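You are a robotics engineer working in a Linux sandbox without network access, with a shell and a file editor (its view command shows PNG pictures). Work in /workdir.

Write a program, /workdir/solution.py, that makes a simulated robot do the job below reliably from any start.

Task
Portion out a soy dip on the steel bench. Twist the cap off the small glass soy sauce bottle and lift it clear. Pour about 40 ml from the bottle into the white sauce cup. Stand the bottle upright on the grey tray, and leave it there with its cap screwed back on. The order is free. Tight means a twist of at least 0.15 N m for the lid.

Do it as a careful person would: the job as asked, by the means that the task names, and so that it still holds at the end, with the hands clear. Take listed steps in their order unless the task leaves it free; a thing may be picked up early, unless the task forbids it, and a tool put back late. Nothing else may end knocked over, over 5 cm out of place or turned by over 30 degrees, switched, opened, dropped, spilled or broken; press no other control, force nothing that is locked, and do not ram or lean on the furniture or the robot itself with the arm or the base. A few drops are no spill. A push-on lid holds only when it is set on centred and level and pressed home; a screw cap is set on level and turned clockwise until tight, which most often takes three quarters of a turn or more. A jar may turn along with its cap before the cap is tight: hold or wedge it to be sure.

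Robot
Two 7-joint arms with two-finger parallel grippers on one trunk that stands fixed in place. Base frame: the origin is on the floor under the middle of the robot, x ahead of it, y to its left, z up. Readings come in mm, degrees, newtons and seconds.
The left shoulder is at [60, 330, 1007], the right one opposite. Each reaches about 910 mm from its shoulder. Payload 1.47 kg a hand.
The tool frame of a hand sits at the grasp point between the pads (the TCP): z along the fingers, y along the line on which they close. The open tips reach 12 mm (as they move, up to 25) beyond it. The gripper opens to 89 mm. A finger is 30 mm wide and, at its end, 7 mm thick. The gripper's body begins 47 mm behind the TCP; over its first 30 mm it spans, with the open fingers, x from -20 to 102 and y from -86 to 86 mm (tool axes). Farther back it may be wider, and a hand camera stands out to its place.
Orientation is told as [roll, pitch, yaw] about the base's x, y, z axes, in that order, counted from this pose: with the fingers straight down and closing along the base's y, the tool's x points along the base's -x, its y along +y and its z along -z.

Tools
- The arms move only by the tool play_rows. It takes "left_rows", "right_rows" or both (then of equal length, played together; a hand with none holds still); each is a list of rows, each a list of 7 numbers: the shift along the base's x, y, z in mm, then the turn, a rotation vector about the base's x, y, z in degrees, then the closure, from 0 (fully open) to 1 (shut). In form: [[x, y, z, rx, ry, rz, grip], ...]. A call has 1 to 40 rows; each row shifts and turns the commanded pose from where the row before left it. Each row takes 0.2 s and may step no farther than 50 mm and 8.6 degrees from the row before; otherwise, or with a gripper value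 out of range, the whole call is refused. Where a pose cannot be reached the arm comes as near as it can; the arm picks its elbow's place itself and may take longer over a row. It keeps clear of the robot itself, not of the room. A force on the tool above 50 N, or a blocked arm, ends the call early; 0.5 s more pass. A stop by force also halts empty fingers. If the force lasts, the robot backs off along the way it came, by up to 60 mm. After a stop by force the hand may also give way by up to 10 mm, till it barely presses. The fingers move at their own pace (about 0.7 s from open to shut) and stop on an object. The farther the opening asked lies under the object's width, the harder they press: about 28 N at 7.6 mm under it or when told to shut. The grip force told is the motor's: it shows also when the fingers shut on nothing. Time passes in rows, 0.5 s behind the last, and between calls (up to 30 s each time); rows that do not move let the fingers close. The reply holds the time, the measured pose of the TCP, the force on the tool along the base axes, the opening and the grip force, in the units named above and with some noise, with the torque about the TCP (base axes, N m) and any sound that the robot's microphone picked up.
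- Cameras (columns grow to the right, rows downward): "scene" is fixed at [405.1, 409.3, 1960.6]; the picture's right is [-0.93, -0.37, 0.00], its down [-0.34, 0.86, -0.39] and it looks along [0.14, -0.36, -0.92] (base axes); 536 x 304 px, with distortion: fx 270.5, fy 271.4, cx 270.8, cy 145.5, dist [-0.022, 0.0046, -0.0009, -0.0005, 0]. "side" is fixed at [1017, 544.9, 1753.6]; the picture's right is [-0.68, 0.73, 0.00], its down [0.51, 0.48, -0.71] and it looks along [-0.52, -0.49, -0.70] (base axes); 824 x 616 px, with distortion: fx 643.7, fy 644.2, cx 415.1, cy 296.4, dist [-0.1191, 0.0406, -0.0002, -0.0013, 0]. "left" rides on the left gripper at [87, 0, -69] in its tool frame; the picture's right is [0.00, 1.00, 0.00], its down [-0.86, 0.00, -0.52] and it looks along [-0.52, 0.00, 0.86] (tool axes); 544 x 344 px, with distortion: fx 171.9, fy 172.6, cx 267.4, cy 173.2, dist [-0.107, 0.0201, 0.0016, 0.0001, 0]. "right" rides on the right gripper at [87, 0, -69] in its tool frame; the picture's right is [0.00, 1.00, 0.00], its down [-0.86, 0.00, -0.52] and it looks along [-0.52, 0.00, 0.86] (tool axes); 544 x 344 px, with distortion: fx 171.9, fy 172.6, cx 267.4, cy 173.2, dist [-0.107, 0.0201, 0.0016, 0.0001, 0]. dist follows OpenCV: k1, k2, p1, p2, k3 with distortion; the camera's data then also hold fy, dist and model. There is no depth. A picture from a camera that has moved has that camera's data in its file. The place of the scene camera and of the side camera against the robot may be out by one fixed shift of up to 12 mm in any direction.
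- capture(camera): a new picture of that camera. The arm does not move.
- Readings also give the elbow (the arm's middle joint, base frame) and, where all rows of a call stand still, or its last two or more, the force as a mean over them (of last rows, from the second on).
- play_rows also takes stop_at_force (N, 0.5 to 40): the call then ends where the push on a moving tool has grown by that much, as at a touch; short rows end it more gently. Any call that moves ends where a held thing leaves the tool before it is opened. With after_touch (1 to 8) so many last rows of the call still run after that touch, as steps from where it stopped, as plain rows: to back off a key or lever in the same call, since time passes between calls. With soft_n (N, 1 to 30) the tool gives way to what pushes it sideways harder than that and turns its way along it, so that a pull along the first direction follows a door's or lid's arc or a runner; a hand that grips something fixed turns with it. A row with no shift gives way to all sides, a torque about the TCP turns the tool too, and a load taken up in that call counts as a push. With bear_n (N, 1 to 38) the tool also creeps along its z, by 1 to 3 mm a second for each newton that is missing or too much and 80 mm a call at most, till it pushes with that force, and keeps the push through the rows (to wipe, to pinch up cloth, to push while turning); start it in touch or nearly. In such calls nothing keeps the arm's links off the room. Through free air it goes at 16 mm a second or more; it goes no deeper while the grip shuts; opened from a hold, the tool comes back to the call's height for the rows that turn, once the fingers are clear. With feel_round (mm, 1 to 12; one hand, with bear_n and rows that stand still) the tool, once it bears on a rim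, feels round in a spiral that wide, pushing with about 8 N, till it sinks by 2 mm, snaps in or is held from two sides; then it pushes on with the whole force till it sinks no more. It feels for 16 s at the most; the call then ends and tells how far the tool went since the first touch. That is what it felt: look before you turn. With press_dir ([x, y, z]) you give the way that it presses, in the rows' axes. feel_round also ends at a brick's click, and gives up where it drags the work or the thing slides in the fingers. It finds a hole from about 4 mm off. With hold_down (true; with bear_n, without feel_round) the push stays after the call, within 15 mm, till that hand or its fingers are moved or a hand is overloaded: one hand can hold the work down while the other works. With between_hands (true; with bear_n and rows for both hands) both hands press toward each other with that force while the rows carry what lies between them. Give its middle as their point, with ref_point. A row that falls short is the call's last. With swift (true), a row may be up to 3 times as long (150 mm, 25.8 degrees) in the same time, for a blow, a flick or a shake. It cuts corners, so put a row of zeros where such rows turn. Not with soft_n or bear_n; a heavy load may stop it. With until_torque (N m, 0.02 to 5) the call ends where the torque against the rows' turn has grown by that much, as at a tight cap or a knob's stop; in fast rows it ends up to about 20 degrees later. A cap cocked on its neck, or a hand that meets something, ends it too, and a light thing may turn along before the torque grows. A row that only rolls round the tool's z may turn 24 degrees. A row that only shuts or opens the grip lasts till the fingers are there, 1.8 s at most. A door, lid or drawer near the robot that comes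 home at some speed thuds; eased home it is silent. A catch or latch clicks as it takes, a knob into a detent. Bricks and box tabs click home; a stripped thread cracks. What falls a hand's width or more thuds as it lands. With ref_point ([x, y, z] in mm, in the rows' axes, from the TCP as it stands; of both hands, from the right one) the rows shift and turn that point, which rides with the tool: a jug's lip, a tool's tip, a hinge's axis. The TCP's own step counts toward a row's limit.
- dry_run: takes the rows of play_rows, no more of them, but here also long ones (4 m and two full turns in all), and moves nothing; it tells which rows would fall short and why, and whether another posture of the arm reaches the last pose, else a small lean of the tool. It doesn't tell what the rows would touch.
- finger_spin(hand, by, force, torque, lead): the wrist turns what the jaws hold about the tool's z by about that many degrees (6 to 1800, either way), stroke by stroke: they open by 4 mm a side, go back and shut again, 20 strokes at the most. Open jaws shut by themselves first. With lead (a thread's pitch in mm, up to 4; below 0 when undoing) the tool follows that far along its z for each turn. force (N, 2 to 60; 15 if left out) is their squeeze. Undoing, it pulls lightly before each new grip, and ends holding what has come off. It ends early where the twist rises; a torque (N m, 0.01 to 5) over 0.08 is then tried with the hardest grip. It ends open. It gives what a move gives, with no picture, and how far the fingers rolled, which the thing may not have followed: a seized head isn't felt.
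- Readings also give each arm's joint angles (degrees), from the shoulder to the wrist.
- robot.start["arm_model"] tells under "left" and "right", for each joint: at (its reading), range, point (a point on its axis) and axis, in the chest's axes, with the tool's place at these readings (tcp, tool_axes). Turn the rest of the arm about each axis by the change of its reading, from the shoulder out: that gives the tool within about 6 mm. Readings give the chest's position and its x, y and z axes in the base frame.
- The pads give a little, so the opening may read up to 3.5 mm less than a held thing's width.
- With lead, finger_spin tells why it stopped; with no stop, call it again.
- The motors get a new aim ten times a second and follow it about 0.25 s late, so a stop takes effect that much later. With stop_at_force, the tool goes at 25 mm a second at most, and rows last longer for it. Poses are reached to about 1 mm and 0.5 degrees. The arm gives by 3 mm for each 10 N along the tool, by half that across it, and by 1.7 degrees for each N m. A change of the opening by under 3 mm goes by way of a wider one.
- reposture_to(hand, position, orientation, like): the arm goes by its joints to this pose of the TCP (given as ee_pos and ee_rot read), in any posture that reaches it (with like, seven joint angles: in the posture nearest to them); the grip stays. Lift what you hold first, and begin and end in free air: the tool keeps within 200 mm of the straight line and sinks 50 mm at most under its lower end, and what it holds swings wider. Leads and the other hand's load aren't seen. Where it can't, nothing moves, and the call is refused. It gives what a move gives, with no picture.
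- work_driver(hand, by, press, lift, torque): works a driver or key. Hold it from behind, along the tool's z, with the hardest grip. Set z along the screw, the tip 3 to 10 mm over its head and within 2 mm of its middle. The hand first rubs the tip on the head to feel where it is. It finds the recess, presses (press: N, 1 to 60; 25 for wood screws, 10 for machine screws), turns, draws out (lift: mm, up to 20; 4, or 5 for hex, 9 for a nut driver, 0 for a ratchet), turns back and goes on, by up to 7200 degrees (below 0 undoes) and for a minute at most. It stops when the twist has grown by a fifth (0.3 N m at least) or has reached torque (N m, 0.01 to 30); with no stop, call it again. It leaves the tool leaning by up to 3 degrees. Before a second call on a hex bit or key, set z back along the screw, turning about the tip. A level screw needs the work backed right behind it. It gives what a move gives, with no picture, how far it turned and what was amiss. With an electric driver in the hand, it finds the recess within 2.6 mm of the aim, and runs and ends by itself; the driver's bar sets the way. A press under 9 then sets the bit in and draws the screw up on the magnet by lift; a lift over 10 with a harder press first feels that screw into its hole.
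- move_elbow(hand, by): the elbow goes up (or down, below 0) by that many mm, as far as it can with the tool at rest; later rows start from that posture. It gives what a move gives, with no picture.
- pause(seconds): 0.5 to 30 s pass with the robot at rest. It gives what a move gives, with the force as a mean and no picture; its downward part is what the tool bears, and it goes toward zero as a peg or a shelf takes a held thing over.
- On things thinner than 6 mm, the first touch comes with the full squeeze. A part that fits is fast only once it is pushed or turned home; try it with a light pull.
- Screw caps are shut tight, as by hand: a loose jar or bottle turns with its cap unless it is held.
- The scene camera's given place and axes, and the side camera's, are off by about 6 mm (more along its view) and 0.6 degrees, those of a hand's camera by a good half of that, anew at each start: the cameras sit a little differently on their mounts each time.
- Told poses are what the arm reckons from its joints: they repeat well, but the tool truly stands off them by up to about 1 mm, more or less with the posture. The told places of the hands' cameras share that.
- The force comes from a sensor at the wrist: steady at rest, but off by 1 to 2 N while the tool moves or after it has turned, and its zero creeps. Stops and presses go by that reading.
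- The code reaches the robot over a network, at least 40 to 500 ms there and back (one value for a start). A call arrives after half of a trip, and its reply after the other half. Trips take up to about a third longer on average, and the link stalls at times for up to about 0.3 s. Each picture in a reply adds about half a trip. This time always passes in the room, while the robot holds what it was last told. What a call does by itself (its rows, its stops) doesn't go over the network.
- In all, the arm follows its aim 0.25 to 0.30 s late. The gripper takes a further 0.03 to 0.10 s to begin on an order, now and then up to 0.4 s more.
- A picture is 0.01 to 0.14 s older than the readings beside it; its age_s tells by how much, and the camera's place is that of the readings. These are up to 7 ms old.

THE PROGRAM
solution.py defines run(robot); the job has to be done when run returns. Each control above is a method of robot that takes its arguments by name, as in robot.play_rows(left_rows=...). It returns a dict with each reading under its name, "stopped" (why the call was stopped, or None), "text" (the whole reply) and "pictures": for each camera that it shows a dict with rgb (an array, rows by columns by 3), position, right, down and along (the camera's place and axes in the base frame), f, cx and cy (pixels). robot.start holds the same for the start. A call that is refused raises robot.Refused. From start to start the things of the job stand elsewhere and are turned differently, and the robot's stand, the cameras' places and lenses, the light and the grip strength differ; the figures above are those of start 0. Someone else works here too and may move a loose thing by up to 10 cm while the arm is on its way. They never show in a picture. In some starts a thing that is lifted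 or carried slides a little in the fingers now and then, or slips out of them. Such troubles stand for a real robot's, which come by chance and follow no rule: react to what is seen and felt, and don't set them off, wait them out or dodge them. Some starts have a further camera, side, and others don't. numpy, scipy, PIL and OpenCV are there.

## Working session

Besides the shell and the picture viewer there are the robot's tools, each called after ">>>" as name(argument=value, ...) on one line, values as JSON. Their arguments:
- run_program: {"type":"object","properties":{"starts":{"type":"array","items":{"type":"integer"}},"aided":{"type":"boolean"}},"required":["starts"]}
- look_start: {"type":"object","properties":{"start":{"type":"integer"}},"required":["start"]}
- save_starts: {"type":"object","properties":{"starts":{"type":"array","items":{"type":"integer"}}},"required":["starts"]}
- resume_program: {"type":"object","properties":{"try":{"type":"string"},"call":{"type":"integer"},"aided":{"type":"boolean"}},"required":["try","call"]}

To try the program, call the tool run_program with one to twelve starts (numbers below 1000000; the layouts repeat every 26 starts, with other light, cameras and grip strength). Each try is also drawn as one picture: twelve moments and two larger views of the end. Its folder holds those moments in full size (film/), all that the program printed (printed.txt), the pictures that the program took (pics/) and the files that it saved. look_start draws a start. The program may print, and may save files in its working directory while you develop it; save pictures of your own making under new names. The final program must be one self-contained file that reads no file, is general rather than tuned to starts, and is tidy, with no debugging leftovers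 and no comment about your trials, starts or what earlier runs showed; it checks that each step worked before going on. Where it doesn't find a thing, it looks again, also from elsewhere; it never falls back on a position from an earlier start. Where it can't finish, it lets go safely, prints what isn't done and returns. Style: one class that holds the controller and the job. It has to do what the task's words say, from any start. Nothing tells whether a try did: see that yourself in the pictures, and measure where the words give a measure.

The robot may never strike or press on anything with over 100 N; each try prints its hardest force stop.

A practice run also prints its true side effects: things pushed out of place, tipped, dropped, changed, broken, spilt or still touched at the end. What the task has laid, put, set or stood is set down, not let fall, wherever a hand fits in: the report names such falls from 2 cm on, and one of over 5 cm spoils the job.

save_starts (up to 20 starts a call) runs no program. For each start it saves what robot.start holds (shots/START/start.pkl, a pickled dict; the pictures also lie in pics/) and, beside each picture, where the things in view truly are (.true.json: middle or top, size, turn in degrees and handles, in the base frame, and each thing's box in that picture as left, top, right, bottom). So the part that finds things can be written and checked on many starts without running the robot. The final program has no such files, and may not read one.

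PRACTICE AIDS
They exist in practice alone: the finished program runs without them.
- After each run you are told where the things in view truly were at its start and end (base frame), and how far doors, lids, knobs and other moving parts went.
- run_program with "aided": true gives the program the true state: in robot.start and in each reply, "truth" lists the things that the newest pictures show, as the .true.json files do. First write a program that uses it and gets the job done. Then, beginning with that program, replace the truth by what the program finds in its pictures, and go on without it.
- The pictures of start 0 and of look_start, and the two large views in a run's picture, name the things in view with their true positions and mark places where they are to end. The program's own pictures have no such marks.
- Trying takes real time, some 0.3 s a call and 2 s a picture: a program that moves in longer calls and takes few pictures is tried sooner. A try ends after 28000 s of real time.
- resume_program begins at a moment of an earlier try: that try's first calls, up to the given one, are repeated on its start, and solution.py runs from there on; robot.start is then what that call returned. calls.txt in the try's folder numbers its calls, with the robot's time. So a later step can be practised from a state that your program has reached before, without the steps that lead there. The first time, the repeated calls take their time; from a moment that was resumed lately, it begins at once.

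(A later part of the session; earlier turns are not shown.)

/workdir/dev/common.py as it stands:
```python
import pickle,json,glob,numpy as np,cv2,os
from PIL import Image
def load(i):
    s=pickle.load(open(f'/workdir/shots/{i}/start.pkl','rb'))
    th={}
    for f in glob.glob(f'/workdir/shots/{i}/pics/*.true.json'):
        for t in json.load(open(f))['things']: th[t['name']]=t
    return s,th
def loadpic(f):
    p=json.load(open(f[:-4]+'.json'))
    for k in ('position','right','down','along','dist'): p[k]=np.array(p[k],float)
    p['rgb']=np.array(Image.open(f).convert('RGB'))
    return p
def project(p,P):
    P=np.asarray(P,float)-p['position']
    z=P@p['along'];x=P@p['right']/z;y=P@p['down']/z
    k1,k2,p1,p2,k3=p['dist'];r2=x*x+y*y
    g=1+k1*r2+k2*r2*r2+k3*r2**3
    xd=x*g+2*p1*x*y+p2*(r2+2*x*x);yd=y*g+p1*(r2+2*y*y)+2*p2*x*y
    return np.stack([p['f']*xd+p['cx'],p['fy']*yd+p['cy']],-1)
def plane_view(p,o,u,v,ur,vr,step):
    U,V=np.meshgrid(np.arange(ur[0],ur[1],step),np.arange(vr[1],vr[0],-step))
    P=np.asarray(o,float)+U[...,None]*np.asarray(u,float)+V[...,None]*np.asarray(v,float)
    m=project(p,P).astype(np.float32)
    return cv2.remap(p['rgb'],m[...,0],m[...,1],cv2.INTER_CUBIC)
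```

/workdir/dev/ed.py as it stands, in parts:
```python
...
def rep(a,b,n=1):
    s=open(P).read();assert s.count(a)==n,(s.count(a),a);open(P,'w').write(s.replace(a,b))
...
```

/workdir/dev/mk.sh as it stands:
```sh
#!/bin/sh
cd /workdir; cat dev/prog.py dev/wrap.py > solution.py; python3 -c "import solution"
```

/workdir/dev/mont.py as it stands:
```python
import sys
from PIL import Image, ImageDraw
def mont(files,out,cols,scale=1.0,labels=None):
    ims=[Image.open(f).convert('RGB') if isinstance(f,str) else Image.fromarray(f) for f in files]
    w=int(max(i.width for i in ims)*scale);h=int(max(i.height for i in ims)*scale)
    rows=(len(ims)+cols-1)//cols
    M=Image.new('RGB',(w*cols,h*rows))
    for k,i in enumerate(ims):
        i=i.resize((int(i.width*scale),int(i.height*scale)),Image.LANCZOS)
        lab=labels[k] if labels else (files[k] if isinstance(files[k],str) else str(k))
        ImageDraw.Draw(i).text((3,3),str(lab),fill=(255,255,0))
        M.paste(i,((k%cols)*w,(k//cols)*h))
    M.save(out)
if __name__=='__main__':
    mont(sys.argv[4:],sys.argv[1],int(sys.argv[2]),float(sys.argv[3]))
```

```bash
cd /workdir && sed -n 1,420p dev/prog.py
```

```text
"""Portion out a soy dip: uncap the bottle, pour 40 ml into the cup, recap it on the tray.

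The right hand holds the bottle from the side and pours by weight; the left hand works
the cap from above. Things are found by matching their outlines in the pictures.
Lengths are in mm, angles in degrees, forces in N and torques in N m.
"""
import itertools
from types import SimpleNamespace

import cv2
import numpy as np
from scipy.ndimage import maximum_filter
from scipy.spatial.transform import Rotation

UP = np.array([0.0, 0.0, 1.0])
FINGERS_DOWN = np.diag([-1.0, 1.0, -1.0])
SHOULDERS = {"left": np.array([60.0, 330.0]), "right": np.array([60.0, -330.0])}
CAMERA_AT = np.array([86.8, 0.0, -68.4])
CAMERA_AXES = np.array([[0.0, 1.0, 0.0], [-0.856, 0.0, -0.517], [-0.517, 0.0, 0.856]])
OPEN_FINGER = np.array([[-14, 44.45, -21], [-14, 44.45, 11.6], [14, 44.45, 11.6],
                        [14, 52.5, 13.6], [16, 53, -24]])
OPEN, ROUND_BOTTLE, ROUND_CAP, SHUT = 0.0, 0.35, 0.52, 1.0

BENCH = 940.0
TRAY_FLOOR = BENCH + 4.0
TRAY_HALF = np.array([135.0, 190.0])
BODY_RADIUS, RING_HEIGHT, MOUTH_HEIGHT, CAP_HEIGHT = 23.0, 163.0, 183.0, 186.0
CARRY_HEIGHT = 70.0
PAD_DEPTH = 4.0
HOVER = 42.0

PORTION_ML = 40.0
NEWTONS_PER_ML = 0.0113
ML_PER_DEGREE = 7.6

# A round thing is a tint (how its surroundings differ from it in log colour) and the parts
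# of its outline: (kind, radius, height or range of heights, number of points).
DARK = np.array([2.0, 3.0, 2.0])
PALE = np.array([-2.0, -14.0, 12.0])
CAP = (DARK, [("side", 13.6, 165, 184, 4), ("far", 13.3, 186, 6), ("near", 13.3, 163, 6)])
RING = [("side", 13.5, 163.8, 166, 5), ("near", 13.3, 163, 12)]
CAPPED_NECK = (DARK, RING + [("side", 13.8, 169, 180, 5)])
OPEN_NECK = (DARK, RING + [("brow", 13.3, 166.7, 12)])
BODY = [("side", 22.0, 8, 92, 8), ("near", 22.0, 3, 4)]
CAPPED_BOTTLE = (DARK, CAP[1] + BODY + [("far", 19.0, 101, 4)])
OPEN_BOTTLE = (DARK, BODY + [("near", 13.3, 163, 6), ("side", 13.0, 164, 180, 3)])
CUP = (PALE, [("far", 41.0, 47.5, 14), ("near", 41.0, 46.5, 14), ("side", 40.5, 38, 46, 1)])


def rotation(axis, angle):
    return Rotation.from_rotvec(np.radians(angle) * np.asarray(axis, float)).as_matrix()


def heading(yaw):
    return rotation(UP, yaw)[:, 0]


def from_side(yaw, pitch):
    """Tool axes with the fingers along yaw, pitched down, and the camera on top."""
    return rotation(UP, yaw + 180) @ rotation([0, 1, 0], 90 - pitch) @ FINGERS_DOWN


def from_above(yaw):
    return rotation(UP, yaw) @ FINGERS_DOWN


def bearing(place):
    """Direction and distance of a place from the right shoulder."""
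    x, y = place[:2] - SHOULDERS["right"]
    return np.degrees(np.arctan2(y, x)), np.hypot(x, y)


def grid(*ranges):
    return np.stack(np.meshgrid(*ranges, indexing="ij"), -1)


def climb(rate, start, span, steps=5, rounds=4):
    """Best parameters near start and their rating, on ever finer grids."""
    best, span = np.array(start, float), np.array(span, float)
    for _ in range(rounds):
        trials = best + grid(*[np.linspace(-s, s, steps if s else 1) for s in span]).reshape(-1, len(best))
        ratings = rate(trials)
        best, span, steps = trials[np.argmax(ratings)], span * 2.2 / (steps - 1), 5
    return best, float(ratings.max())


def polyline(corners, gap):
    """Points and tangents along straight lines through the corners."""
    points, tangents = [], []
    for a, b in zip(corners, corners[1:]):
        length = np.linalg.norm(b - a)
        count = max(1, round(length / gap))
        points += [a + (b - a) * (i + 0.5) / count for i in range(count)]
        tangents += [(b - a) / length] * count
    return np.array(points), np.array(tangents)


def make_view(picture):
    """A picture prepared for matching, with its camera."""
    image = cv2.GaussianBlur(np.log(np.asarray(picture["rgb"], np.float32) + 20.0), (0, 0), 0.8)
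    gx, gy = cv2.Scharr(image, -1, 1, 0) / 32, cv2.Scharr(image, -1, 0, 1) / 32
    sharp = np.stack([gx * gx, gx * gy, gy * gy], -1).mean(2)
    loose = sharp / (sharp[..., :1] + sharp[..., 2:] + 0.02 ** 2)
    return SimpleNamespace(
        position=np.array(picture["position"], float),
        axes=np.array([picture[key] for key in ("right", "down", "along")], float),
        focal=np.array([picture["f"], picture.get("fy", picture["f"])]),
        centre=np.array([picture["cx"], picture["cy"]]),
        dist=np.array(picture.get("dist", np.zeros(5)), float),
        image=image, sharp=sharp, loose=cv2.GaussianBlur(loose, (0, 0), 1.2),
        clear=np.pad(np.ones(np.subtract(image.shape[:2], 4), np.float32), 2), fixed=True)


def reframed(view, origin, axes):
    """The same view, told in a frame with this origin and these axes (columns)."""
    return SimpleNamespace(**{**vars(view), "position": (view.position - origin) @ axes,
                              "axes": view.axes @ axes})


def project(view, points):
    local = np.float32(points - view.position) @ np.float32(view.axes.T)
    depth = np.maximum(local[..., 2], 1.0)
    x, y = local[..., 0] / depth, local[..., 1] / depth
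    k1, k2, p1, p2, k3 = np.float32(view.dist)
    r2 = np.minimum(x * x + y * y, 9.0)
    gain = 1 + r2 * (k1 + r2 * (k2 + r2 * k3))
    bent = np.stack([x * gain + 2 * p1 * x * y + p2 * (r2 + 2 * x * x),
                     y * gain + p1 * (r2 + 2 * y * y) + 2 * p2 * x * y], -1)
    return bent * np.float32(view.focal) + np.float32(view.centre)


def sample(image, pixels):
    flat = pixels.reshape(-1, 2)
    values = cv2.remap(image, np.resize(flat, (len(flat) // 1024 + 1, 1024, 2)), None, cv2.INTER_LINEAR)
    return values.reshape((-1,) + image.shape[2:])[:len(flat)].reshape(pixels.shape[:-1] + image.shape[2:])


def hide_gripper(view, width):
    """Mark what the hand's own gripper covers; the view is told in the tool frame."""
    half, tip = width / 2, np.interp(width, [0, 45, 89], [25, 22, 12])
    blocks = [list(itertools.product((-20, 31), (-36, 36), (-47, -62)))]
    for side in (-1, 1):
        finger = list(itertools.product((-15, 15), (side * half, side * (half + 9)), (tip, tip - 50)))
        knuckle = list(itertools.product((-15, 15), (side * 30, side * (half + 48)), (tip - 78,)))
        blocks += [finger, finger[1::2] + knuckle]
    for block in blocks:
        cv2.fillConvexPoly(view.clear, cv2.convexHull(np.int32(project(view, np.array(block)))), 0)


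def rate_edges(view, points, tangents, sharp):
    """How clearly an edge runs through each point along its tangent."""
    pixels = project(view, points)
    run = project(view, points + 0.5 * tangents) - pixels
    tx, ty = run[..., 0], run[..., 1]
    xx, xy, yy = np.moveaxis(sample(view.sharp if sharp else view.loose, pixels), -1, 0)
    along = (xx * tx * tx + 2 * xy * tx * ty + yy * ty * ty) / (tx * tx + ty * ty + 1e-12)
    rating = xx + yy - 2 * along
    return 3 * rating / (xx + yy + 0.012 ** 2) ** 0.75 if sharp else rating


def rate_outline(view, points, tangents, outward, tint, sharp):
    """Mean rating of outlines (by the row): their edges and the step in colour across them."""
    outer, inner = project(view, points + outward), project(view, points - outward)
    step = (sample(view.image, outer) - sample(view.image, inner)) @ tint
    seen = sample(view.clear, outer) * sample(view.clear, inner)
    return ((rate_edges(view, points, tangents, sharp) + 0.5 * np.tanh(step)) * seen).mean(-1)


def silhouette(parts, feet, eye):
    """Outlines of upright round things as seen from eye: points, tangents, outward ways."""
    to_eye = eye - feet
    facing = np.arctan2(to_eye[:, 1:2], to_eye[:, :1])
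    distance = np.hypot(to_eye[:, 1:2], to_eye[:, :1]) + 1e-6
    pieces = []
    for kind, radius, *heights, count in parts:
        grazing = np.arccos(np.minimum(radius / distance, 0.5))
        if kind == "side":
            angle = facing + grazing * np.repeat([-1, 1], count)
            height = np.tile(np.linspace(*heights, count), 2)
        else:
            fan = np.linspace(-1, 1, 2 * count + 1)[1::2]
            angle = facing + (np.pi + fan * (np.pi - grazing) if kind == "far" else fan * grazing)
            height = np.full(count, heights[0])
        cos, sin, zero = np.cos(angle), np.sin(angle), np.zeros_like(angle)
        radial = np.stack([cos, sin, zero], -1)
        tangent = np.stack([zero, zero, zero + 1] if kind == "side" else [-sin, cos, zero], -1)
        outward = radial + UP * {"side": 0, "far": 0.7, "brow": 0.7, "near": -0.7}[kind]
        pieces.append((feet[:, None] + radius * radial + height[:, None] * UP, tangent, outward))
    return [np.concatenate(piece, 1) for piece in zip(*pieces)]


def rate_round(view, thing, feet, sharp=False):
    """How well the round thing fits the view when it stands at each of the feet."""
    tint, parts = thing
    points, tangents, outward = silhouette(parts, feet, view.position)
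    gap = np.clip(np.linalg.norm(points[:, :1] - view.position, axis=-1, keepdims=True) / 60, 1.5, 4.0)
    return rate_outline(view, points, tangents, gap * outward, tint, sharp)


def rate_tray(view, poses):
    """How well the tray's rim fits the view at each pose (x, y, yaw)."""
    x, y = TRAY_HALF
    half = np.array([[-x, 25 - y, 0], [-x, y - 25, 0], [25 - x, y, 0], [x - 25, y, 0]])
    points, tangents = polyline(np.concatenate([half, -half, half[:1]]), 30)
    turns = Rotation.from_rotvec(-poses[:, 2:] * UP, degrees=True).as_matrix()
    points = points @ turns + (poses * [1, 1, 0] + (BENCH + 18) * UP)[:, None]
    return rate_outline(view, points, tangents @ turns, 7 * np.cross(UP, tangents) @ turns, DARK, False)


def best_on_grid(views, rate, trials):
    """The trial that suits all views best; the fixed cameras are given some slack."""
    total = 0
    for view in views:
        ratings = rate(view, trials.reshape(-1, 3)).reshape(trials.shape[:-1])
        total = total + (0.7 * maximum_filter(ratings, (5, 5, 1)) if view.fixed else ratings)
    return trials.reshape(-1, 3), total.ravel()


class SoyDip:
    """The controller and the job."""

    def __init__(self, robot):
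        self.robot = robot
        self.now = robot.start
        self.aim = {hand: self.pose(hand) for hand in SHOULDERS}
        self.closure = {hand: OPEN for hand in SHOULDERS}
        self.mounts = {hand: self.measure_mount(robot.start["pictures"][hand]) for hand in SHOULDERS}
        self.bottle = self.cup = self.tray = self.spot = None
        self.grip_height = self.grip_pitch = None
        self.cap_seat = self.cap_axes = self.neck_view = self.bottle_then = None
        self.uncapped = self.recapped = False
        self.poured = 0.0

    # Moving and feeling

    def pose(self, hand):
        turn = Rotation.from_euler("xyz", self.now[hand + "_ee_rot"], degrees=True)
        return np.array(self.now[hand + "_ee_pos"], float), turn.as_matrix() @ FINGERS_DOWN

    def play(self, hand, steps, **options):
        """Play steps (shift and turn) and keep track of the aim; tell whether a stop ended them."""
        for first in range(0, len(steps), 40):
            part = np.array(steps[first:first + 40], float)
            rows = [step + [self.closure[hand]] for step in part.tolist()]
            self.now = self.robot.play_rows(**{hand + "_rows": rows}, **options)
            place, axes = self.aim[hand]
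            for step in part:
                place, axes = place + step[:3], rotation(step[3:], 1) @ axes
            astray = np.linalg.norm(place - self.pose(hand)[0])
            adrift = self.now["stopped"] or astray > 5 or "bear_n" in options
            self.aim[hand] = self.pose(hand) if adrift else (place, axes)
            if self.now["stopped"] and options:
                return True
            if self.now["stopped"] or (astray > 15 and not options):
                raise RuntimeError(f"the {hand} hand did not get there ({self.now['stopped']})")
        return False

    def move(self, hand, *poses, step=40.0, turn=8.0, **options):
        """Go through the poses (place, axes) in straight lines."""
        steps = []
        for (start, before), (end, after) in zip((self.aim[hand],) + poses, poses):
            way = np.r_[end - start, Rotation.from_matrix(after @ before.T).as_rotvec(degrees=True)]
            count = int(max(np.linalg.norm(way[:3]) / step, np.linalg.norm(way[3:]) / turn)) + 1
            steps += [way / count] * count
        return self.play(hand, steps, **options)

    def shift(self, hand, by, **options):
        place, axes = self.aim[hand]
        return self.move(hand, (place + by, axes), **options)

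    def probe(self, hand, stages, force):
        """Go up or down in stages (distance, length of a step); tell whether something resisted."""
        steps = []
        for distance, step in stages:
            count = int(abs(distance) / step) + 1
            steps += [[0, 0, distance / count, 0, 0, 0]] * count
        return self.play(hand, steps, stop_at_force=force)

    def twist(self, angle, step, pitch=0.0, **options):
        """Roll the left hand anticlockwise, rising with a thread of this pitch."""
        count = int(abs(angle) / step) + 1
        axis = -self.aim["left"][1][:, 2]
        return self.play("left", [np.r_[axis * pitch / 360, axis] * angle / count] * count, **options)

    def wrist_room(self, way):
        """How far the left wrist can still roll anticlockwise (way 1) or clockwise (way -1)."""
        return way * 163 - self.now["left_joint angles"][6]

    def grip(self, hand, closure):
        self.closure[hand] = closure
        self.play(hand, [np.zeros(6)])

    def reposture(self, hand, place, axes, like):
        angles = Rotation.from_matrix(axes @ FINGERS_DOWN).as_euler("xyz", degrees=True)
        self.now = self.robot.reposture_to(hand=hand, position=[float(x) for x in place],
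                                           orientation=angles.tolist(), like=[float(x) for x in like])
        self.aim[hand] = self.pose(hand) if self.now["stopped"] else (np.array(place, float), axes)

    def load(self, rows=6):
        """Mean force on the right hand at rest."""
        self.play("right", [np.zeros(6)] * rows, stop_at_force=20)
        return np.array(self.now.get("right_mean force", self.now["right_ft_force"]))

    def holds_bottle(self):
        return self.closure["right"] == SHUT and 39 < self.now["right_width"] < 50

    def holds_cap(self):
        return self.closure["left"] == SHUT and 23 < self.now["left_width"] < 31

    @staticmethod
    def require(condition, trouble):
        if not condition:
            raise RuntimeError(trouble)

    # Seeing

    @staticmethod
    def measure_mount(picture):
        """Where a hand camera truly sits in its tool frame, by the outline of the open fingers."""
        view = make_view(picture)
        view.position, view.axes = np.zeros(3), CAMERA_AXES
        fingers = [polyline(OPEN_FINGER * [1, side, 1], 2) for side in (-1, 1)]
        points, tangents = map(np.concatenate, zip(*fingers))
        place = CAMERA_AT
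        for sharp, span, steps in ((False, [13, 11, 13], 15), (True, [2.5, 1, 2], 9)):
            place, _ = climb(lambda at: rate_edges(view, points - at[:, None], tangents, sharp).mean(1),
                             place, span, steps)
        return place

    def view(self, camera, picture=None):
        """A new picture (or the given one, taken where the hands now are), ready for matching."""
        view = make_view(picture or self.robot.capture(camera=camera)["pictures"][camera])
        if camera in SHOULDERS:
            tool = view.axes.T @ CAMERA_AXES
            origin = view.position - tool @ CAMERA_AT
            view.position, view.fixed = origin + tool @ self.mounts[camera], False
            hide_gripper(reframed(view, origin, tool), self.now[camera + "_width"])
        return view

    def all_views(self):
        return [self.view(camera) for camera in self.robot.start["pictures"]]

    def scan(self, views, thing, ruled_out=()):
        """The most likely place of a round thing on the whole bench."""
        trials = grid(np.arange(480, 920, 7.0), np.arange(-600, 420, 7.0), [BENCH])
        places, ratings = best_on_grid(views, lambda view, feet: rate_round(view, thing, feet), trials)
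        for place in ruled_out:
            ratings[np.linalg.norm(places - place, axis=1) < 40] = -np.inf
        return places[np.argmax(ratings)]

    def sight(self, thing, near):
        """Where the right camera sees a round thing that is expected near a place, or None."""
        view = self.view("right")
        step = np.linalg.norm(view.position - near - 100 * UP) / 70
        for span, enough in ((20, 0.75), (130, 0.5)):
            steps = np.arange(-span, span + step, step)
            feet = near + grid(steps, steps, [0]).reshape(-1, 3)
            place, rating = climb(lambda at: rate_round(view, thing, at),
                                  feet[np.argmax(rate_round(view, thing, feet))], [step, step, 0], rounds=2)
            if rating > enough:
                return climb(lambda at: rate_round(view, thing, at, True), place, [2, 2, 0])[0]
        return None

    def find_tray(self, views):
        """Find the tray, and on it the spot nearest its middle that both hands reach."""
        trials = grid(np.arange(500, 800, 10.0), np.arange(100, 600, 10.0), np.arange(-20, 21, 4.0))
        if self.tray is not None:
            place, rating = climb(lambda at: sum(rate_tray(view, at) for view in views), self.tray, [10, 10, 2])
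            if rating > 0.4 * len(views):
                return
        poses, ratings = best_on_grid(views, rate_tray, trials)
        self.require(ratings.max() > 0.2 * len(views), "the tray is not to be seen")
        self.tray = poses[np.argmax(ratings)]
        x, y = TRAY_HALF - 50
        offsets = grid(np.linspace(-x, x, 35), np.linspace(-y, y, 57), [0]).reshape(-1, 3)
        spots = np.r_[self.tray[:2], TRAY_FLOOR] + offsets @ rotation(UP, self.tray[2]).T
        strain = sum(np.maximum(np.linalg.norm(spots[:, :2] - SHOULDERS[hand], axis=1) - reach, 0)
                     for hand, reach in (("left", 552), ("right", 840)))
        self.spot = spots[np.argmin(strain / 20 + np.sum((offsets[:, :2] / [x, y]) ** 2, axis=1))]

    def see_ring(self):
        """Place of the dark ring on the bottle's neck; notes how the bottle now sits in the hand."""
        place, axes = self.pose("right")
        pad = place + PAD_DEPTH * axes[:, 2]
        frame = axes @ from_side(0, self.grip_pitch).T
        view = reframed(self.view("right"), pad, frame)
        feet = grid(np.arange(-30, 31, 1.0), [0], np.arange(-128, -62, 0.4)).reshape(-1, 3)
        ratings = rate_round(view, OPEN_NECK if self.uncapped else CAPPED_NECK, feet, True)
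        best = np.argmax(ratings - 0.004 * np.abs(feet[:, 0]))
        self.require(ratings[best] > 0.6, "the bottle's neck is not to be seen")
        ahead, _, above = feet[best] + RING_HEIGHT * UP
        self.seen = (ahead, RING_HEIGHT - above, ratings[best])
        if abs(ahead) < 5:
            ahead = 0.0
        self.grip_height = RING_HEIGHT - np.hypot(ahead, above)
        self.grip_pitch -= np.degrees(np.arctan2(ahead, above))
        return pad + frame @ [ahead, 0, above]

    def see_seat(self, guess):
        """Where the left hand has to put the cap, by how the neck has shifted in its picture."""
        self.move("left", (guess + HOVER * UP, self.cap_axes), step=25)
        self.play("left", [np.zeros(6)])
        then, now = self.neck_view, self.view("left")
        patch = grid(np.arange(-15, 15.1, 1.0), np.arange(150, 185, 1.2)).reshape(-1, 2)
        points = self.cap_seat * [1, 1, 0] + patch[:, :1] * then.axes[0] + (TRAY_FLOOR + patch[:, 1:]) * UP
        ways = rotation(UP, self.spot_yaw()).T[:2]

        def pattern(view, at):
            shades = sample(view.image, project(view, at)).mean(-1)
            return (shades - shades.mean(-1, keepdims=True)) / (shades.std(-1, keepdims=True) + 1e-6)

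        wanted = pattern(then, points)
        points = points + guess - self.cap_seat
        offset, likeness = climb(lambda by: (pattern(now, points + (by @ ways)[:, None]) * wanted).mean(1),
                                 [0, 0], [10, 1], 21, 3)
        return guess + offset @ ways if likeness > 0.5 else guess

    # The bottle

    def carrying(self, foot, yaw, turn=np.eye(3)):
```

```bash
cd /workdir && sed -n 420,660p dev/prog.py; cat dev/ed.py dev/off.py; ls runs; nproc
```

```text
    def carrying(self, foot, yaw, turn=np.eye(3)):
        """Pose of the right hand that puts the bottle's foot here, upright but for the turn."""
        axes = turn @ from_side(yaw, self.grip_pitch)
        return foot + self.grip_height * turn[:, 2] - PAD_DEPTH * axes[:, 2], axes

    def spot_yaw(self):
        return bearing(self.spot)[0] + 20

    def over_spot(self, height):
        return self.carrying(self.spot + height * UP, self.spot_yaw())

    def survey(self):
        """Bring the arms into their working postures and find the three things."""
        views = [self.view(camera, picture) for camera, picture in self.robot.start["pictures"].items()]
        self.reposture("left", [450, 280, 1290], from_above(15), [8, 5, 0, 56, 0, 120, -157])
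        self.reposture("right", [520, -180, 1240], from_side(45, 50), [18, -21, -7, 108, 22, 60, -40])
        views += [self.view("left"), self.view("right")]
        self.find_tray([views[0]] + views[-2:])
        self.bottle, self.cup = self.scan(views, CAPPED_BOTTLE), self.scan(views, CUP)

    def approach_yaw(self):
        """A direction to take the bottle from that suits the arm and passes wide of the cup."""
        direction, distance = bearing(self.bottle)
        easiest = direction + np.interp(distance, [500, 800, 900], [52, 35, 18])

        def cost(yaw):
            along, across, _ = (self.cup - self.bottle) @ rotation(UP, yaw)
            return abs(yaw - easiest) + (max(0, 110 - abs(across)) if -330 < along < 0 else 0)

        leeway = np.interp(distance, [550, 720, 800, 900], [4, 14, 12, 3])
        return min(easiest + np.linspace(-leeway, leeway, 9), key=cost)

    def close_in(self, thing):
        """Bring the open hand up to the bottle by stages, looking at each; tell whether it got there."""
        stages = ((115, 235, 20), (115, 105, 10), (60, 84, 10))
        stage, yaw = 0, self.approach_yaw()
        for _ in range(10):
            back, height, pitch = stages[stage]
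            self.move("right", (self.bottle - back * heading(yaw) + height * UP, from_side(yaw, pitch)))
            place = self.sight(thing, self.bottle)
            moved = place is None or np.linalg.norm(place - self.bottle) > (25 if stage else 50)
            if moved and stage:
                self.shift("right", (stages[0][1] - height) * UP - 20 * heading(yaw))
            if place is None:
                return False
            self.bottle = place
            stage, yaw = (0, self.approach_yaw()) if moved else (stage + 1, yaw)
            if stage == len(stages):
                self.grip_height, self.grip_pitch = height, pitch
                place, axes = self.carrying(self.bottle, yaw)
                self.move("right", (place - 45 * heading(yaw), axes), (place, axes), step=16)
                return True
        return False

    def take_bottle(self):
        thing = OPEN_BOTTLE if self.uncapped else CAPPED_BOTTLE
        ruled_out = []
        while not self.close_in(thing):
            ruled_out.append(self.bottle)
            self.require(len(ruled_out) < 4, "the bottle is not to be found")
            self.look_from_elsewhere(len(ruled_out))
            self.bottle = self.scan(self.all_views(), thing, ruled_out)
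        self.grip("right", SHUT)
        self.require(self.holds_bottle(), "the fingers missed the bottle")

    def look_from_elsewhere(self, attempt):
        place = np.array([[600, -60, 1240], [600, -280, 1240], [520, -180, 1240]][attempt % 3], float)
        self.move("right", (place, from_side(bearing(place)[0] + 35, 45)))

    def lift_bottle(self):
        self.shift("right", CARRY_HEIGHT * UP, step=20)
        self.require(self.holds_bottle(), "the bottle slipped out")
        self.see_ring()

    def stand_bottle(self):
        """Set the bottle down on the tray, let it stand level and take a fresh hold."""
        self.move("right", self.over_spot(CARRY_HEIGHT), step=30)
        self.find_tray([self.view("left")])
        self.see_ring()
        self.move("right", self.over_spot(CARRY_HEIGHT), self.over_spot(25), step=20)
        for _ in range(3):
            self.require(self.holds_bottle(), "the bottle slipped out")
            self.see_ring()
            gap = self.aim["right"][0][2] - self.over_spot(0)[0][2]
            self.probe("right", [(min(4 - gap, 0), 4), (-12, 1.2)], 2.5)
            if self.load(2)[2] > -1.0:
                break
        else:
            raise RuntimeError("the tray does not take the bottle's weight")
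        self.grip("right", ROUND_BOTTLE)
        self.bottle = self.see_ring() * [1, 1, 0] + TRAY_FLOOR * UP
        self.grip_height, self.grip_pitch = 79.0, 5.0
        self.move("right", self.carrying(self.bottle, self.spot_yaw()), step=10, turn=3)
        self.grip("right", SHUT)
        self.require(self.holds_bottle(), "the bottle did not stay standing")

    # The cap

    def take_cap(self):
        """Centre the left hand on the cap, seen from two sides, and grip it."""
        foot = self.see_ring() - RING_HEIGHT * UP
        self.closure["left"] = ROUND_CAP
        self.move("left", (foot + (CAP_HEIGHT + 48) * UP, from_above(15)))
        self.twist(self.wrist_room(-1) + 90, 23)
        views = [self.view("left")]
        self.twist(-90, 23)
        views.append(self.view("left"))
        for sharp, span, steps in ((False, [8, 8, 1], 13), (True, [1.5, 1.5, 1], 5)):
            foot, rating = climb(lambda at: sum(rate_round(view, CAP, at, sharp) for view in views),
                                 foot, span, steps)
        self.require(rating > 0.6, "the cap is not to be seen")
        self.cap_seat = foot * [1, 1, 0] + (TRAY_FLOOR + CAP_HEIGHT + 8.5) * UP
        axes = self.aim["left"][1]
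        self.move("left", (self.cap_seat + 30 * UP, axes), (self.cap_seat, axes), step=16)

    def uncap(self):
        self.take_cap()
        for _ in range(4):
            self.grip("left", SHUT)
            self.require(self.holds_cap(), "the fingers missed the cap")
            self.twist(20, 6, pitch=3.7)
            self.twist(self.wrist_room(1), 20, pitch=3.7)
            if not self.probe("left", [(5, 1.3), (15, 4)], 4):
                break
            self.grip("left", ROUND_CAP)
            self.move("left", (self.cap_seat + 2 * UP, self.aim["left"][1]))
            self.twist(self.wrist_room(-1), 23)
        else:
            raise RuntimeError("the cap does not come off")
        self.cap_axes = self.aim["left"][1]
        self.move("left", (self.cap_seat + HOVER * UP, self.cap_axes), step=8)
        self.require(self.holds_cap() and self.holds_bottle(), "the cap did not come away")
        self.uncapped = True
        self.neck_view, self.bottle_then = self.view("left"), self.bottle
        self.move("left", (self.cap_seat + [-40, 120, 60], self.cap_axes), step=30)

    def set_cap_on(self, seat):
        """Lower the cap over the neck, feeling round if it lands on the rim; tell whether it is on."""
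        self.move("left", (seat + 28 * UP, self.cap_axes), step=10)
        self.probe("left", [(-10, 3.5), (-22, 1.6)], 3)
        if self.pose("left")[0][2] > seat[2] + 8:
            self.play("left", [np.zeros(6)] * 2, bear_n=6, feel_round=5)
            if self.pose("left")[0][2] > seat[2] + 8:
                self.shift("left", 20 * UP)
                return False
            self.shift("left", (seat - self.aim["left"][0]) * [0.5, 0.5, 0], step=1)
        return True

    def recap(self):
        seat = self.cap_seat + self.bottle - self.bottle_then
        for _ in range(3):
            seat = self.see_seat(seat)
            self.require(self.holds_cap(), "the cap slipped out")
            if self.set_cap_on(seat):
                break
        else:
            raise RuntimeError("the cap does not go over the neck")
        self.twist(-225, 16, pitch=3.7, until_torque=0.2)
        self.twist(self.wrist_room(-1), 6, pitch=3.0, until_torque=0.18)
        for _ in range(6):
            self.twist(-5, 6)
            if self.now["left_wrist_torque"][2] > 0.3:
                break
        self.require(self.now["left_wrist_torque"][2] > 0.17, "the cap is not tight")
        self.recapped, self.uncapped = True, False

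    # Pouring

    def pouring(self, tilt):
        """Pose of the right hand with the bottle tilted this far, its mouth over the cup."""
        yaw = bearing(self.cup)[0] + np.interp(tilt, [0, 35], [40, 60])
        turn = rotation(heading(yaw), tilt)
        sin, cos = np.sin(np.radians(tilt)), np.cos(np.radians(tilt))
        under_foot = np.interp(tilt, [35, 65], [CARRY_HEIGHT, 30])
        height = max(80.0, under_foot + MOUTH_HEIGHT * cos + BODY_RADIUS * sin)
        mouth = self.cup + np.interp(tilt, [0, 75], [30, 8]) * heading(yaw + 90) + height * UP
        spin = rotation(UP, np.interp(tilt, [0, 60], [0, -25]))
        return self.carrying(mouth - MOUTH_HEIGHT * turn[:, 2], yaw, turn @ spin)

    def tip(self, start, end, turn):
        tilts = np.linspace(start, end, int(abs(end - start) / 12) + 2)[1:]
        self.move("right", *[self.pouring(tilt) for tilt in tilts], step=25, turn=turn)
        self.require(self.holds_bottle(), "the bottle slipped out")

    def pour(self):
        self.move("right", self.pouring(0), self.pouring(18), self.pouring(35), step=30, turn=7)
        place = self.sight(CUP, self.cup)
        self.require(place is not None, "the cup is not to be seen")
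        self.cup = place
        self.see_ring()
        self.move("right", self.pouring(35), step=25)
        self.tip(35, 68, 7)
        full = self.load(12)
        tilt, step = 68.0, 7.0
        while self.poured < PORTION_ML - 4:
            self.require(tilt < 105, "the bottle gives no more")
            self.tip(tilt, tilt + step, 1.6)
            tilt += step
            self.poured = (self.load() - full)[2] / NEWTONS_PER_ML
            step = np.clip(0.55 * (PORTION_ML - self.poured) / ML_PER_DEGREE, 0.4, 3)
        self.tip(tilt, tilt - 12, 5)
        self.poured = (self.load(12) - full)[2] / NEWTONS_PER_ML
        self.tip(tilt - 12, 35, 7)
        self.see_ring()
        self.tip(35, 0, 7)

    # The job

    def withdraw(self):
        self.grip("left", ROUND_CAP)
        place, axes = self.aim["left"]
        self.move("left", (place + 45 * UP, axes), (np.array([470.0, 340.0, 1270.0]), axes), step=30)
        self.grip("right", OPEN)
        place, axes = self.aim["right"]
        self.shift("right", -100 * axes[:, 2], step=25)
        place = self.sight(CAPPED_BOTTLE, self.bottle)
        self.shift("right", 150 * UP - 20 * axes[:, 2])
        self.require(place is not None, "the bottle is not standing on the tray")

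    def run(self):
        self.survey()
        self.take_bottle()
        self.lift_bottle()
        self.stand_bottle()
        self.uncap()
        self.lift_bottle()
        self.pour()
        self.stand_bottle()
        self.recap()
        self.withdraw()
        print(f"Done: about {self.poured:.0f} ml poured.")


def run(robot):
    SoyDip(robot).run()
import re
P='/workdir/dev/prog.py'
def rep(a,b,n=1):
    s=open(P).read();assert s.count(a)==n,(s.count(a),a);open(P,'w').write(s.replace(a,b))
def repfn(name,new):
    s=open(P).read();i=s.index('    def '+name+'(')
    m=re.search(r'\n\n    (def|#|@)|\n\n\ndef ',s[i:]);open(P,'w').write(s[:i]+new.strip('\n')+s[i+m.start():])
import sys;sys.path.insert(0,'/workdir/dev')
from common import load,loadpic
import prog,glob,json,os
from prog import *
from mont import mont
np.set_printoptions(precision=2,suppress=True,linewidth=200)
class Fake:
    def capture(s,camera): return {'pictures':{camera:s.pic}}
_m={}
def job(f,width=45):
    run=os.path.dirname(f);p=loadpic(f);J=SoyDip.__new__(SoyDip)
    if run not in _m: _m[run]={h:SoyDip.measure_mount(loadpic(f'{run}/000_{h}.png' if os.path.exists(f'{run}/000_{h}.png') else sorted(glob.glob('/workdir/runs/*_'+run.split('/')[-2].split('_')[1]+f'/pics/000_{h}.png'))[0])) for h in('left','right')}
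    J.mounts=_m[run];J.robot=Fake();J.robot.pic=p;h=f[:-4].split('_')[-1]
    tool=np.array([p['right'],p['down'],p['along']]).T@CAMERA_AXES
    J.now={h+'_width':width,h+'_ee_pos':p['position']-tool@CAMERA_AT,h+'_ee_rot':Rotation.from_matrix(tool@FINGERS_DOWN).as_euler('xyz',degrees=True)}
    return J,p
def draw(im,view,parts,foot,k=1,col=(255,0,0)):
    for u in project(view,silhouette(parts,np.array([foot],float),view.position)[0])[0]:
        cv2.circle(im,tuple(np.int32((u+.5)*k*16-8)),16,col,-1,cv2.LINE_AA,4)
    return im
003_start0
004_start0
005_start0
006_start0
007_start0
008_start0
009_start0
2
```

```bash
cd /workdir && python3 - <<'E'
import sys;sys.path.insert(0,'dev')
from ed import *
rep("if abs(ahead) < 5:","if abs(ahead) < 8:")
E
sh dev/mk.sh
```

```text
(no output)
```

>>> run_program(starts=[1,2,3,4], aided=true)

```text
start 1: the program ran to its end; ended at 126 s after 90 calls; force stops 0; side effects: none; picture: runs/010_start1/film.png
truly, at the start (base frame, mm): soy sauce bottle middle [558.0, -10.0, 1031.0], turned -144.0 degrees; sauce cup middle [637.0, -120.0, 964.0], turned 153.0 degrees; service tray middle [575.0, 475.0, 950.0], turned -92.0 degrees; lid middle [558.0, -10.0, 1117.0], turned -144.0 degrees
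truly, at the end (base frame, mm): soy sauce bottle middle [543.0, 350.0, 1035.0], turned -144.0 degrees; sauce cup middle [637.0, -120.0, 964.0], turned 153.0 degrees; service tray middle [575.0, 475.0, 950.0], turned -92.0 degrees; lid middle [543.0, 350.0, 1121.0], turned -90.0 degrees; dish lid middle [825.0, 270.0, 987.0], turned -92.0 degrees; firm tofu block middle [825.0, 270.0, 957.0], turned -92.0 degrees; long dish middle [825.0, 270.0, 958.0], turned -92.0 degrees
Done: about 35 ml poured.

start 2: the program ran to its end; ended at 158 s after 93 calls; force stops 0; side effects: none; picture: runs/010_start2/film.png
truly, at the start (base frame, mm): soy sauce bottle middle [795.0, -56.0, 1031.0], turned 20.0 degrees; sauce cup middle [667.0, -235.0, 964.0], turned -104.0 degrees; service tray middle [673.0, 431.0, 950.0], turned 90.0 degrees
truly, at the end (base frame, mm): soy sauce bottle middle [610.0, 304.0, 1035.0], turned 20.0 degrees; sauce cup middle [667.0, -235.0, 964.0], turned -103.0 degrees; service tray middle [673.0, 431.0, 950.0], turned 90.0 degrees; lid middle [610.0, 304.0, 1121.0], turned 75.0 degrees; dish lid middle [875.0, 270.0, 987.0], turned -92.0 degrees; firm tofu block middle [875.0, 270.0, 957.0], turned -92.0 degrees; long dish middle [875.0, 270.0, 958.0], turned -92.0 degrees
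Done: about 40 ml poured.

start 3: the program ran to its end; ended at 190 s after 94 calls; force stops 0; side effects: none; picture: runs/010_start3/film.png
truly, at the start (base frame, mm): soy sauce bottle middle [736.0, 25.0, 1031.0], turned 137.0 degrees; sauce cup middle [767.0, -148.0, 964.0], turned -8.0 degrees; service tray middle [676.0, 302.0, 950.0], turned -90.0 degrees; lid middle [736.0, 25.0, 1117.0], turned 137.0 degrees
truly, at the end (base frame, mm): soy sauce bottle middle [610.0, 303.0, 1035.0], turned 144.0 degrees; sauce cup middle [767.0, -148.0, 964.0], turned -8.0 degrees; service tray middle [676.0, 302.0, 950.0], turned -90.0 degrees; lid middle [610.0, 303.0, 1121.0], turned -160.0 degrees; dish lid middle [875.0, 270.0, 987.0], turned -92.0 degrees; firm tofu block middle [875.0, 270.0, 957.0], turned -92.0 degrees; long dish middle [875.0, 270.0, 958.0], turned -92.0 degrees
Done: about 43 ml poured.

start 4: the program ran to its end; ended at 145 s after 93 calls; force stops 0; side effects: none; picture: runs/010_start4/film.png
truly, at the start (base frame, mm): soy sauce bottle middle [652.0, 14.0, 1031.0], turned -158.0 degrees; sauce cup middle [700.0, -140.0, 964.0], turned 83.0 degrees; service tray middle [676.0, 252.0, 950.0], turned -90.0 degrees; lid middle [652.0, 14.0, 1117.0], turned -158.0 degrees
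truly, at the end (base frame, mm): soy sauce bottle middle [610.0, 280.0, 1035.0], turned -157.0 degrees; sauce cup middle [700.0, -140.0, 964.0], turned 83.0 degrees; service tray middle [676.0, 252.0, 950.0], turned -90.0 degrees; lid middle [610.0, 280.0, 1121.0], turned -106.0 degrees; dish lid middle [875.0, 220.0, 987.0], turned -92.0 degrees; firm tofu block middle [875.0, 220.0, 957.0], turned -92.0 degrees; long dish middle [875.0, 220.0, 958.0], turned -92.0 degrees
Done: about 36 ml poured.
```

```bash
cd /workdir; ls runs/010_start1; for s in 1 2 3 4; do echo == $s; grep -E "< (tip|see_ring)" runs/010_start$s/log.txt | cut -c1-110; done
```

```text
calls.txt
film
film.png
log.txt
pics
printed.txt
solution.py
== 1
  < see_ring [ 558.    -8.  1174.2] cpu 0.2 [83.2 10.  -5.  83.2  0.8]
  < see_ring [ 544.   355.8 1170.8] cpu 0.2 [89.2 10.   7.  89.2  0.8]
  < see_ring [ 541.4  344.7 1141.1] cpu 0.1 [ 79.3  17.5 -11.   80.    0.9]
  < see_ring [ 545.2  358.9 1105.4] cpu 0.1 [86.1  7.8 13.  87.2  1.2]
  < see_ring [ 545.   359.1 1105. ] cpu 0.1 [80.8  5.   0.  80.8  1.1]
  < see_ring [ 544.4  359.5 1175.4] cpu 0.2 [80.8  5.  -1.  80.8  1.2]
  < see_ring [ 603.2 -112.  1157.6] cpu 0.1 [80.4  5.  -1.  80.4  1.2]
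  < tip None cpu 0.0 [35. 68.  7.  0.]
  < tip None cpu 0.0 [68.  75.   1.6  0. ]
  < tip None cpu 0.0 [75.  77.7  1.6  2.7]
  < tip None cpu 0.0 [77.7 80.2  1.6  5.3]
  < tip None cpu 0.0 [80.2 83.2  1.6 -8. ]
  < tip None cpu 0.0 [83.2 85.8  1.6  4.4]
  < tip None cpu 0.0 [85.8 87.3  1.6 19.5]
  < tip None cpu 0.0 [87.3 75.3  5.  37.2]
  < tip None cpu 0.0 [75.3 35.   7.  34.5]
  < see_ring [ 607.8 -115.  1157.7] cpu 0.2 [80.4  5.  -2.  80.4  1.2]
  < tip None cpu 0.0 [35.   0.   7.  34.5]
  < see_ring [ 544.9  355.2 1176.7] cpu 0.1 [80.4  5.   2.  80.4  1. ]
  < see_ring [ 544.6  354.8 1131.6] cpu 0.2 [80.   5.  -1.  80.   1.2]
  < see_ring [ 544.9  354.7 1105.7] cpu 0.2 [80.   5.  -3.  80.   1.5]
== 2
  < see_ring [ 796.7  -53.7 1171.1] cpu 0.1 [85.2 10.   0.  85.2  1.5]
  < see_ring [ 610.1  304.3 1176.1] cpu 0.2 [86.4 10.   2.  86.4  1.3]
  < see_ring [ 609.9  304.5 1133.2] cpu 0.1 [85.6 10.   1.  85.6  1.5]
  < see_ring [ 610.   305.  1105.5] cpu 0.1 [86.  10.   1.  86.   1.5]
  < see_ring [ 610.1  304.9 1105.5] cpu 0.2 [80.4  5.   4.  80.4  1.2]
  < see_ring [ 609.7  304.8 1175.7] cpu 0.2 [80.4  5.   1.  80.4  1.4]
  < see_ring [ 633.  -224.9 1157.7] cpu 0.2 [80.4  5.   4.  80.4  1. ]
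  < tip None cpu 0.0 [35. 68.  7.  0.]
  < tip None cpu 0.0 [68.  75.   1.6  0. ]
  < tip None cpu 0.0 [75.  77.6  1.6  3.5]
  < tip None cpu 0.0 [ 77.6  80.6   1.6 -18.6]
  < tip None cpu 0.0 [80.6 83.6  1.6 -2.7]
  < tip None cpu 0.0 [ 83.6  86.6   1.6 -15. ]
  < tip None cpu 0.0 [86.6 88.8  1.6  9.7]
  < tip None cpu 0.0 [88.8 76.8  5.  37.2]
  < tip None cpu 0.0 [76.8 35.   7.  39.8]
  < see_ring [ 639.5 -224.5 1157.9] cpu 0.2 [79.6  5.   3.  79.6  1.1]
  < tip None cpu 0.0 [35.   0.   7.  39.8]
  < see_ring [ 610.8  304.2 1177.6] cpu 0.2 [80.   5.   2.  80.   1.5]
  < see_ring [ 610.1  303.6 1133. ] cpu 0.1 [80.   5.   2.  80.   1.4]
  < see_ring [ 610.6  304.  1106. ] cpu 0.2 [80.   5.   2.  80.   1.5]
== 3
  < see_ring [ 736.    24.3 1171.5] cpu 0.1 [85.2 10.   3.  85.2  1.3]
  < see_ring [ 610.7  299.6 1177.2] cpu 0.1 [85.6 10.   3.  85.6  1.1]
  < see_ring [ 610.3  300.3 1132.5] cpu 0.2 [85.2 10.   2.  85.2  1.1]
  < see_ring [ 609.8  300.7 1105.2] cpu 0.1 [85.6 10.   4.  85.6  1.4]
  < see_ring [ 609.6  300.7 1106. ] cpu 0.1 [80.4  5.   6.  80.4  1.1]
  < see_ring [ 610.   300.7 1175.3] cpu 0.2 [80.4  5.   6.  80.4  1.4]
  < see_ring [ 730.3 -136.7 1157. ] cpu 0.1 [79.2  5.   0.  79.2  1.1]
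  < tip None cpu 0.0 [35. 68.  7.  0.]
  < tip None cpu 0.0 [68.  75.   1.6  0. ]
  < tip None cpu 0.0 [75.  77.   1.6 12.4]
  < tip None cpu 0.0 [77.  78.6  1.6 17.7]
  < tip None cpu 0.0 [78.6 80.7  1.6 11.5]
  < tip None cpu 0.0 [80.7 82.7  1.6 11.5]
  < tip None cpu 0.0 [82.7 85.5  1.6  1.8]
  < tip None cpu 0.0 [85.5 87.2  1.6 15.9]
  < tip None cpu 0.0 [87.2 75.2  5.  49.6]
  < tip None cpu 0.0 [75.2 35.   7.  43.4]
  < see_ring [ 737.9 -138.9 1156.1] cpu 0.1 [79.6  5.   7.  79.6  1. ]
  < tip None cpu 0.0 [35.   0.   7.  43.4]
  < see_ring [ 611.5  300.6 1175.2] cpu 0.1 [80.4  5.   4.  80.4  1.3]
  < see_ring [ 611.   300.9 1130.9] cpu 0.1 [80.   5.   4.  80.   1.4]
  < see_ring [ 610.4  301.1 1106. ] cpu 0.1 [80.4  5.   5.  80.4  1.5]
== 4
  < see_ring [ 651.5   16.  1170.9] cpu 0.2 [85.6 10.   1.  85.6  1.2]
  < see_ring [ 609.7  280.3 1176.6] cpu 0.2 [86.4 10.   1.  86.4  1.4]
  < see_ring [ 610.1  280.7 1132.7] cpu 0.2 [85.6 10.   1.  85.6  1.4]
  < see_ring [ 610.3  280.9 1105. ] cpu 0.2 [86.4 10.   3.  86.4  1.2]
  < see_ring [ 610.6  280.4 1106.2] cpu 0.2 [79.6  5.   3.  79.6  1.1]
  < see_ring [ 610.1  280.4 1176.5] cpu 0.1 [80.   5.   3.  80.   1.3]
  < see_ring [ 667.1 -138.  1157.7] cpu 0.1 [79.6  5.   1.  79.6  1.1]
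  < tip None cpu 0.0 [35. 68.  7.  0.]
  < tip None cpu 0.0 [68.  75.   1.6  0. ]
  < tip None cpu 0.0 [75.  78.   1.6 -1.8]
  < tip None cpu 0.0 [78.  79.8  1.6 15. ]
  < tip None cpu 0.0 [79.8 82.6  1.6  1.8]
  < tip None cpu 0.0 [82.6 84.4  1.6 15. ]
  < tip None cpu 0.0 [84.4 86.3  1.6 13.3]
  < tip None cpu 0.0 [86.3 87.5  1.6 23.9]
  < tip None cpu 0.0 [87.5 75.5  5.  42.5]
  < tip None cpu 0.0 [75.5 35.   7.  36.3]
  < see_ring [ 671.4 -132.5 1156.6] cpu 0.2 [79.2  5.   2.  79.2  1.1]
  < tip None cpu 0.0 [35.   0.   7.  36.3]
  < see_ring [ 611.2  278.5 1176.5] cpu 0.2 [79.6  5.   2.  79.6  1.4]
  < see_ring [ 611.1  279.3 1132.5] cpu 0.2 [79.2  5.   1.  79.2  1.4]
  < see_ring [ 611.2  279.6 1106.3] cpu 0.2 [79.6  5.   2.  79.6  1.5]
```

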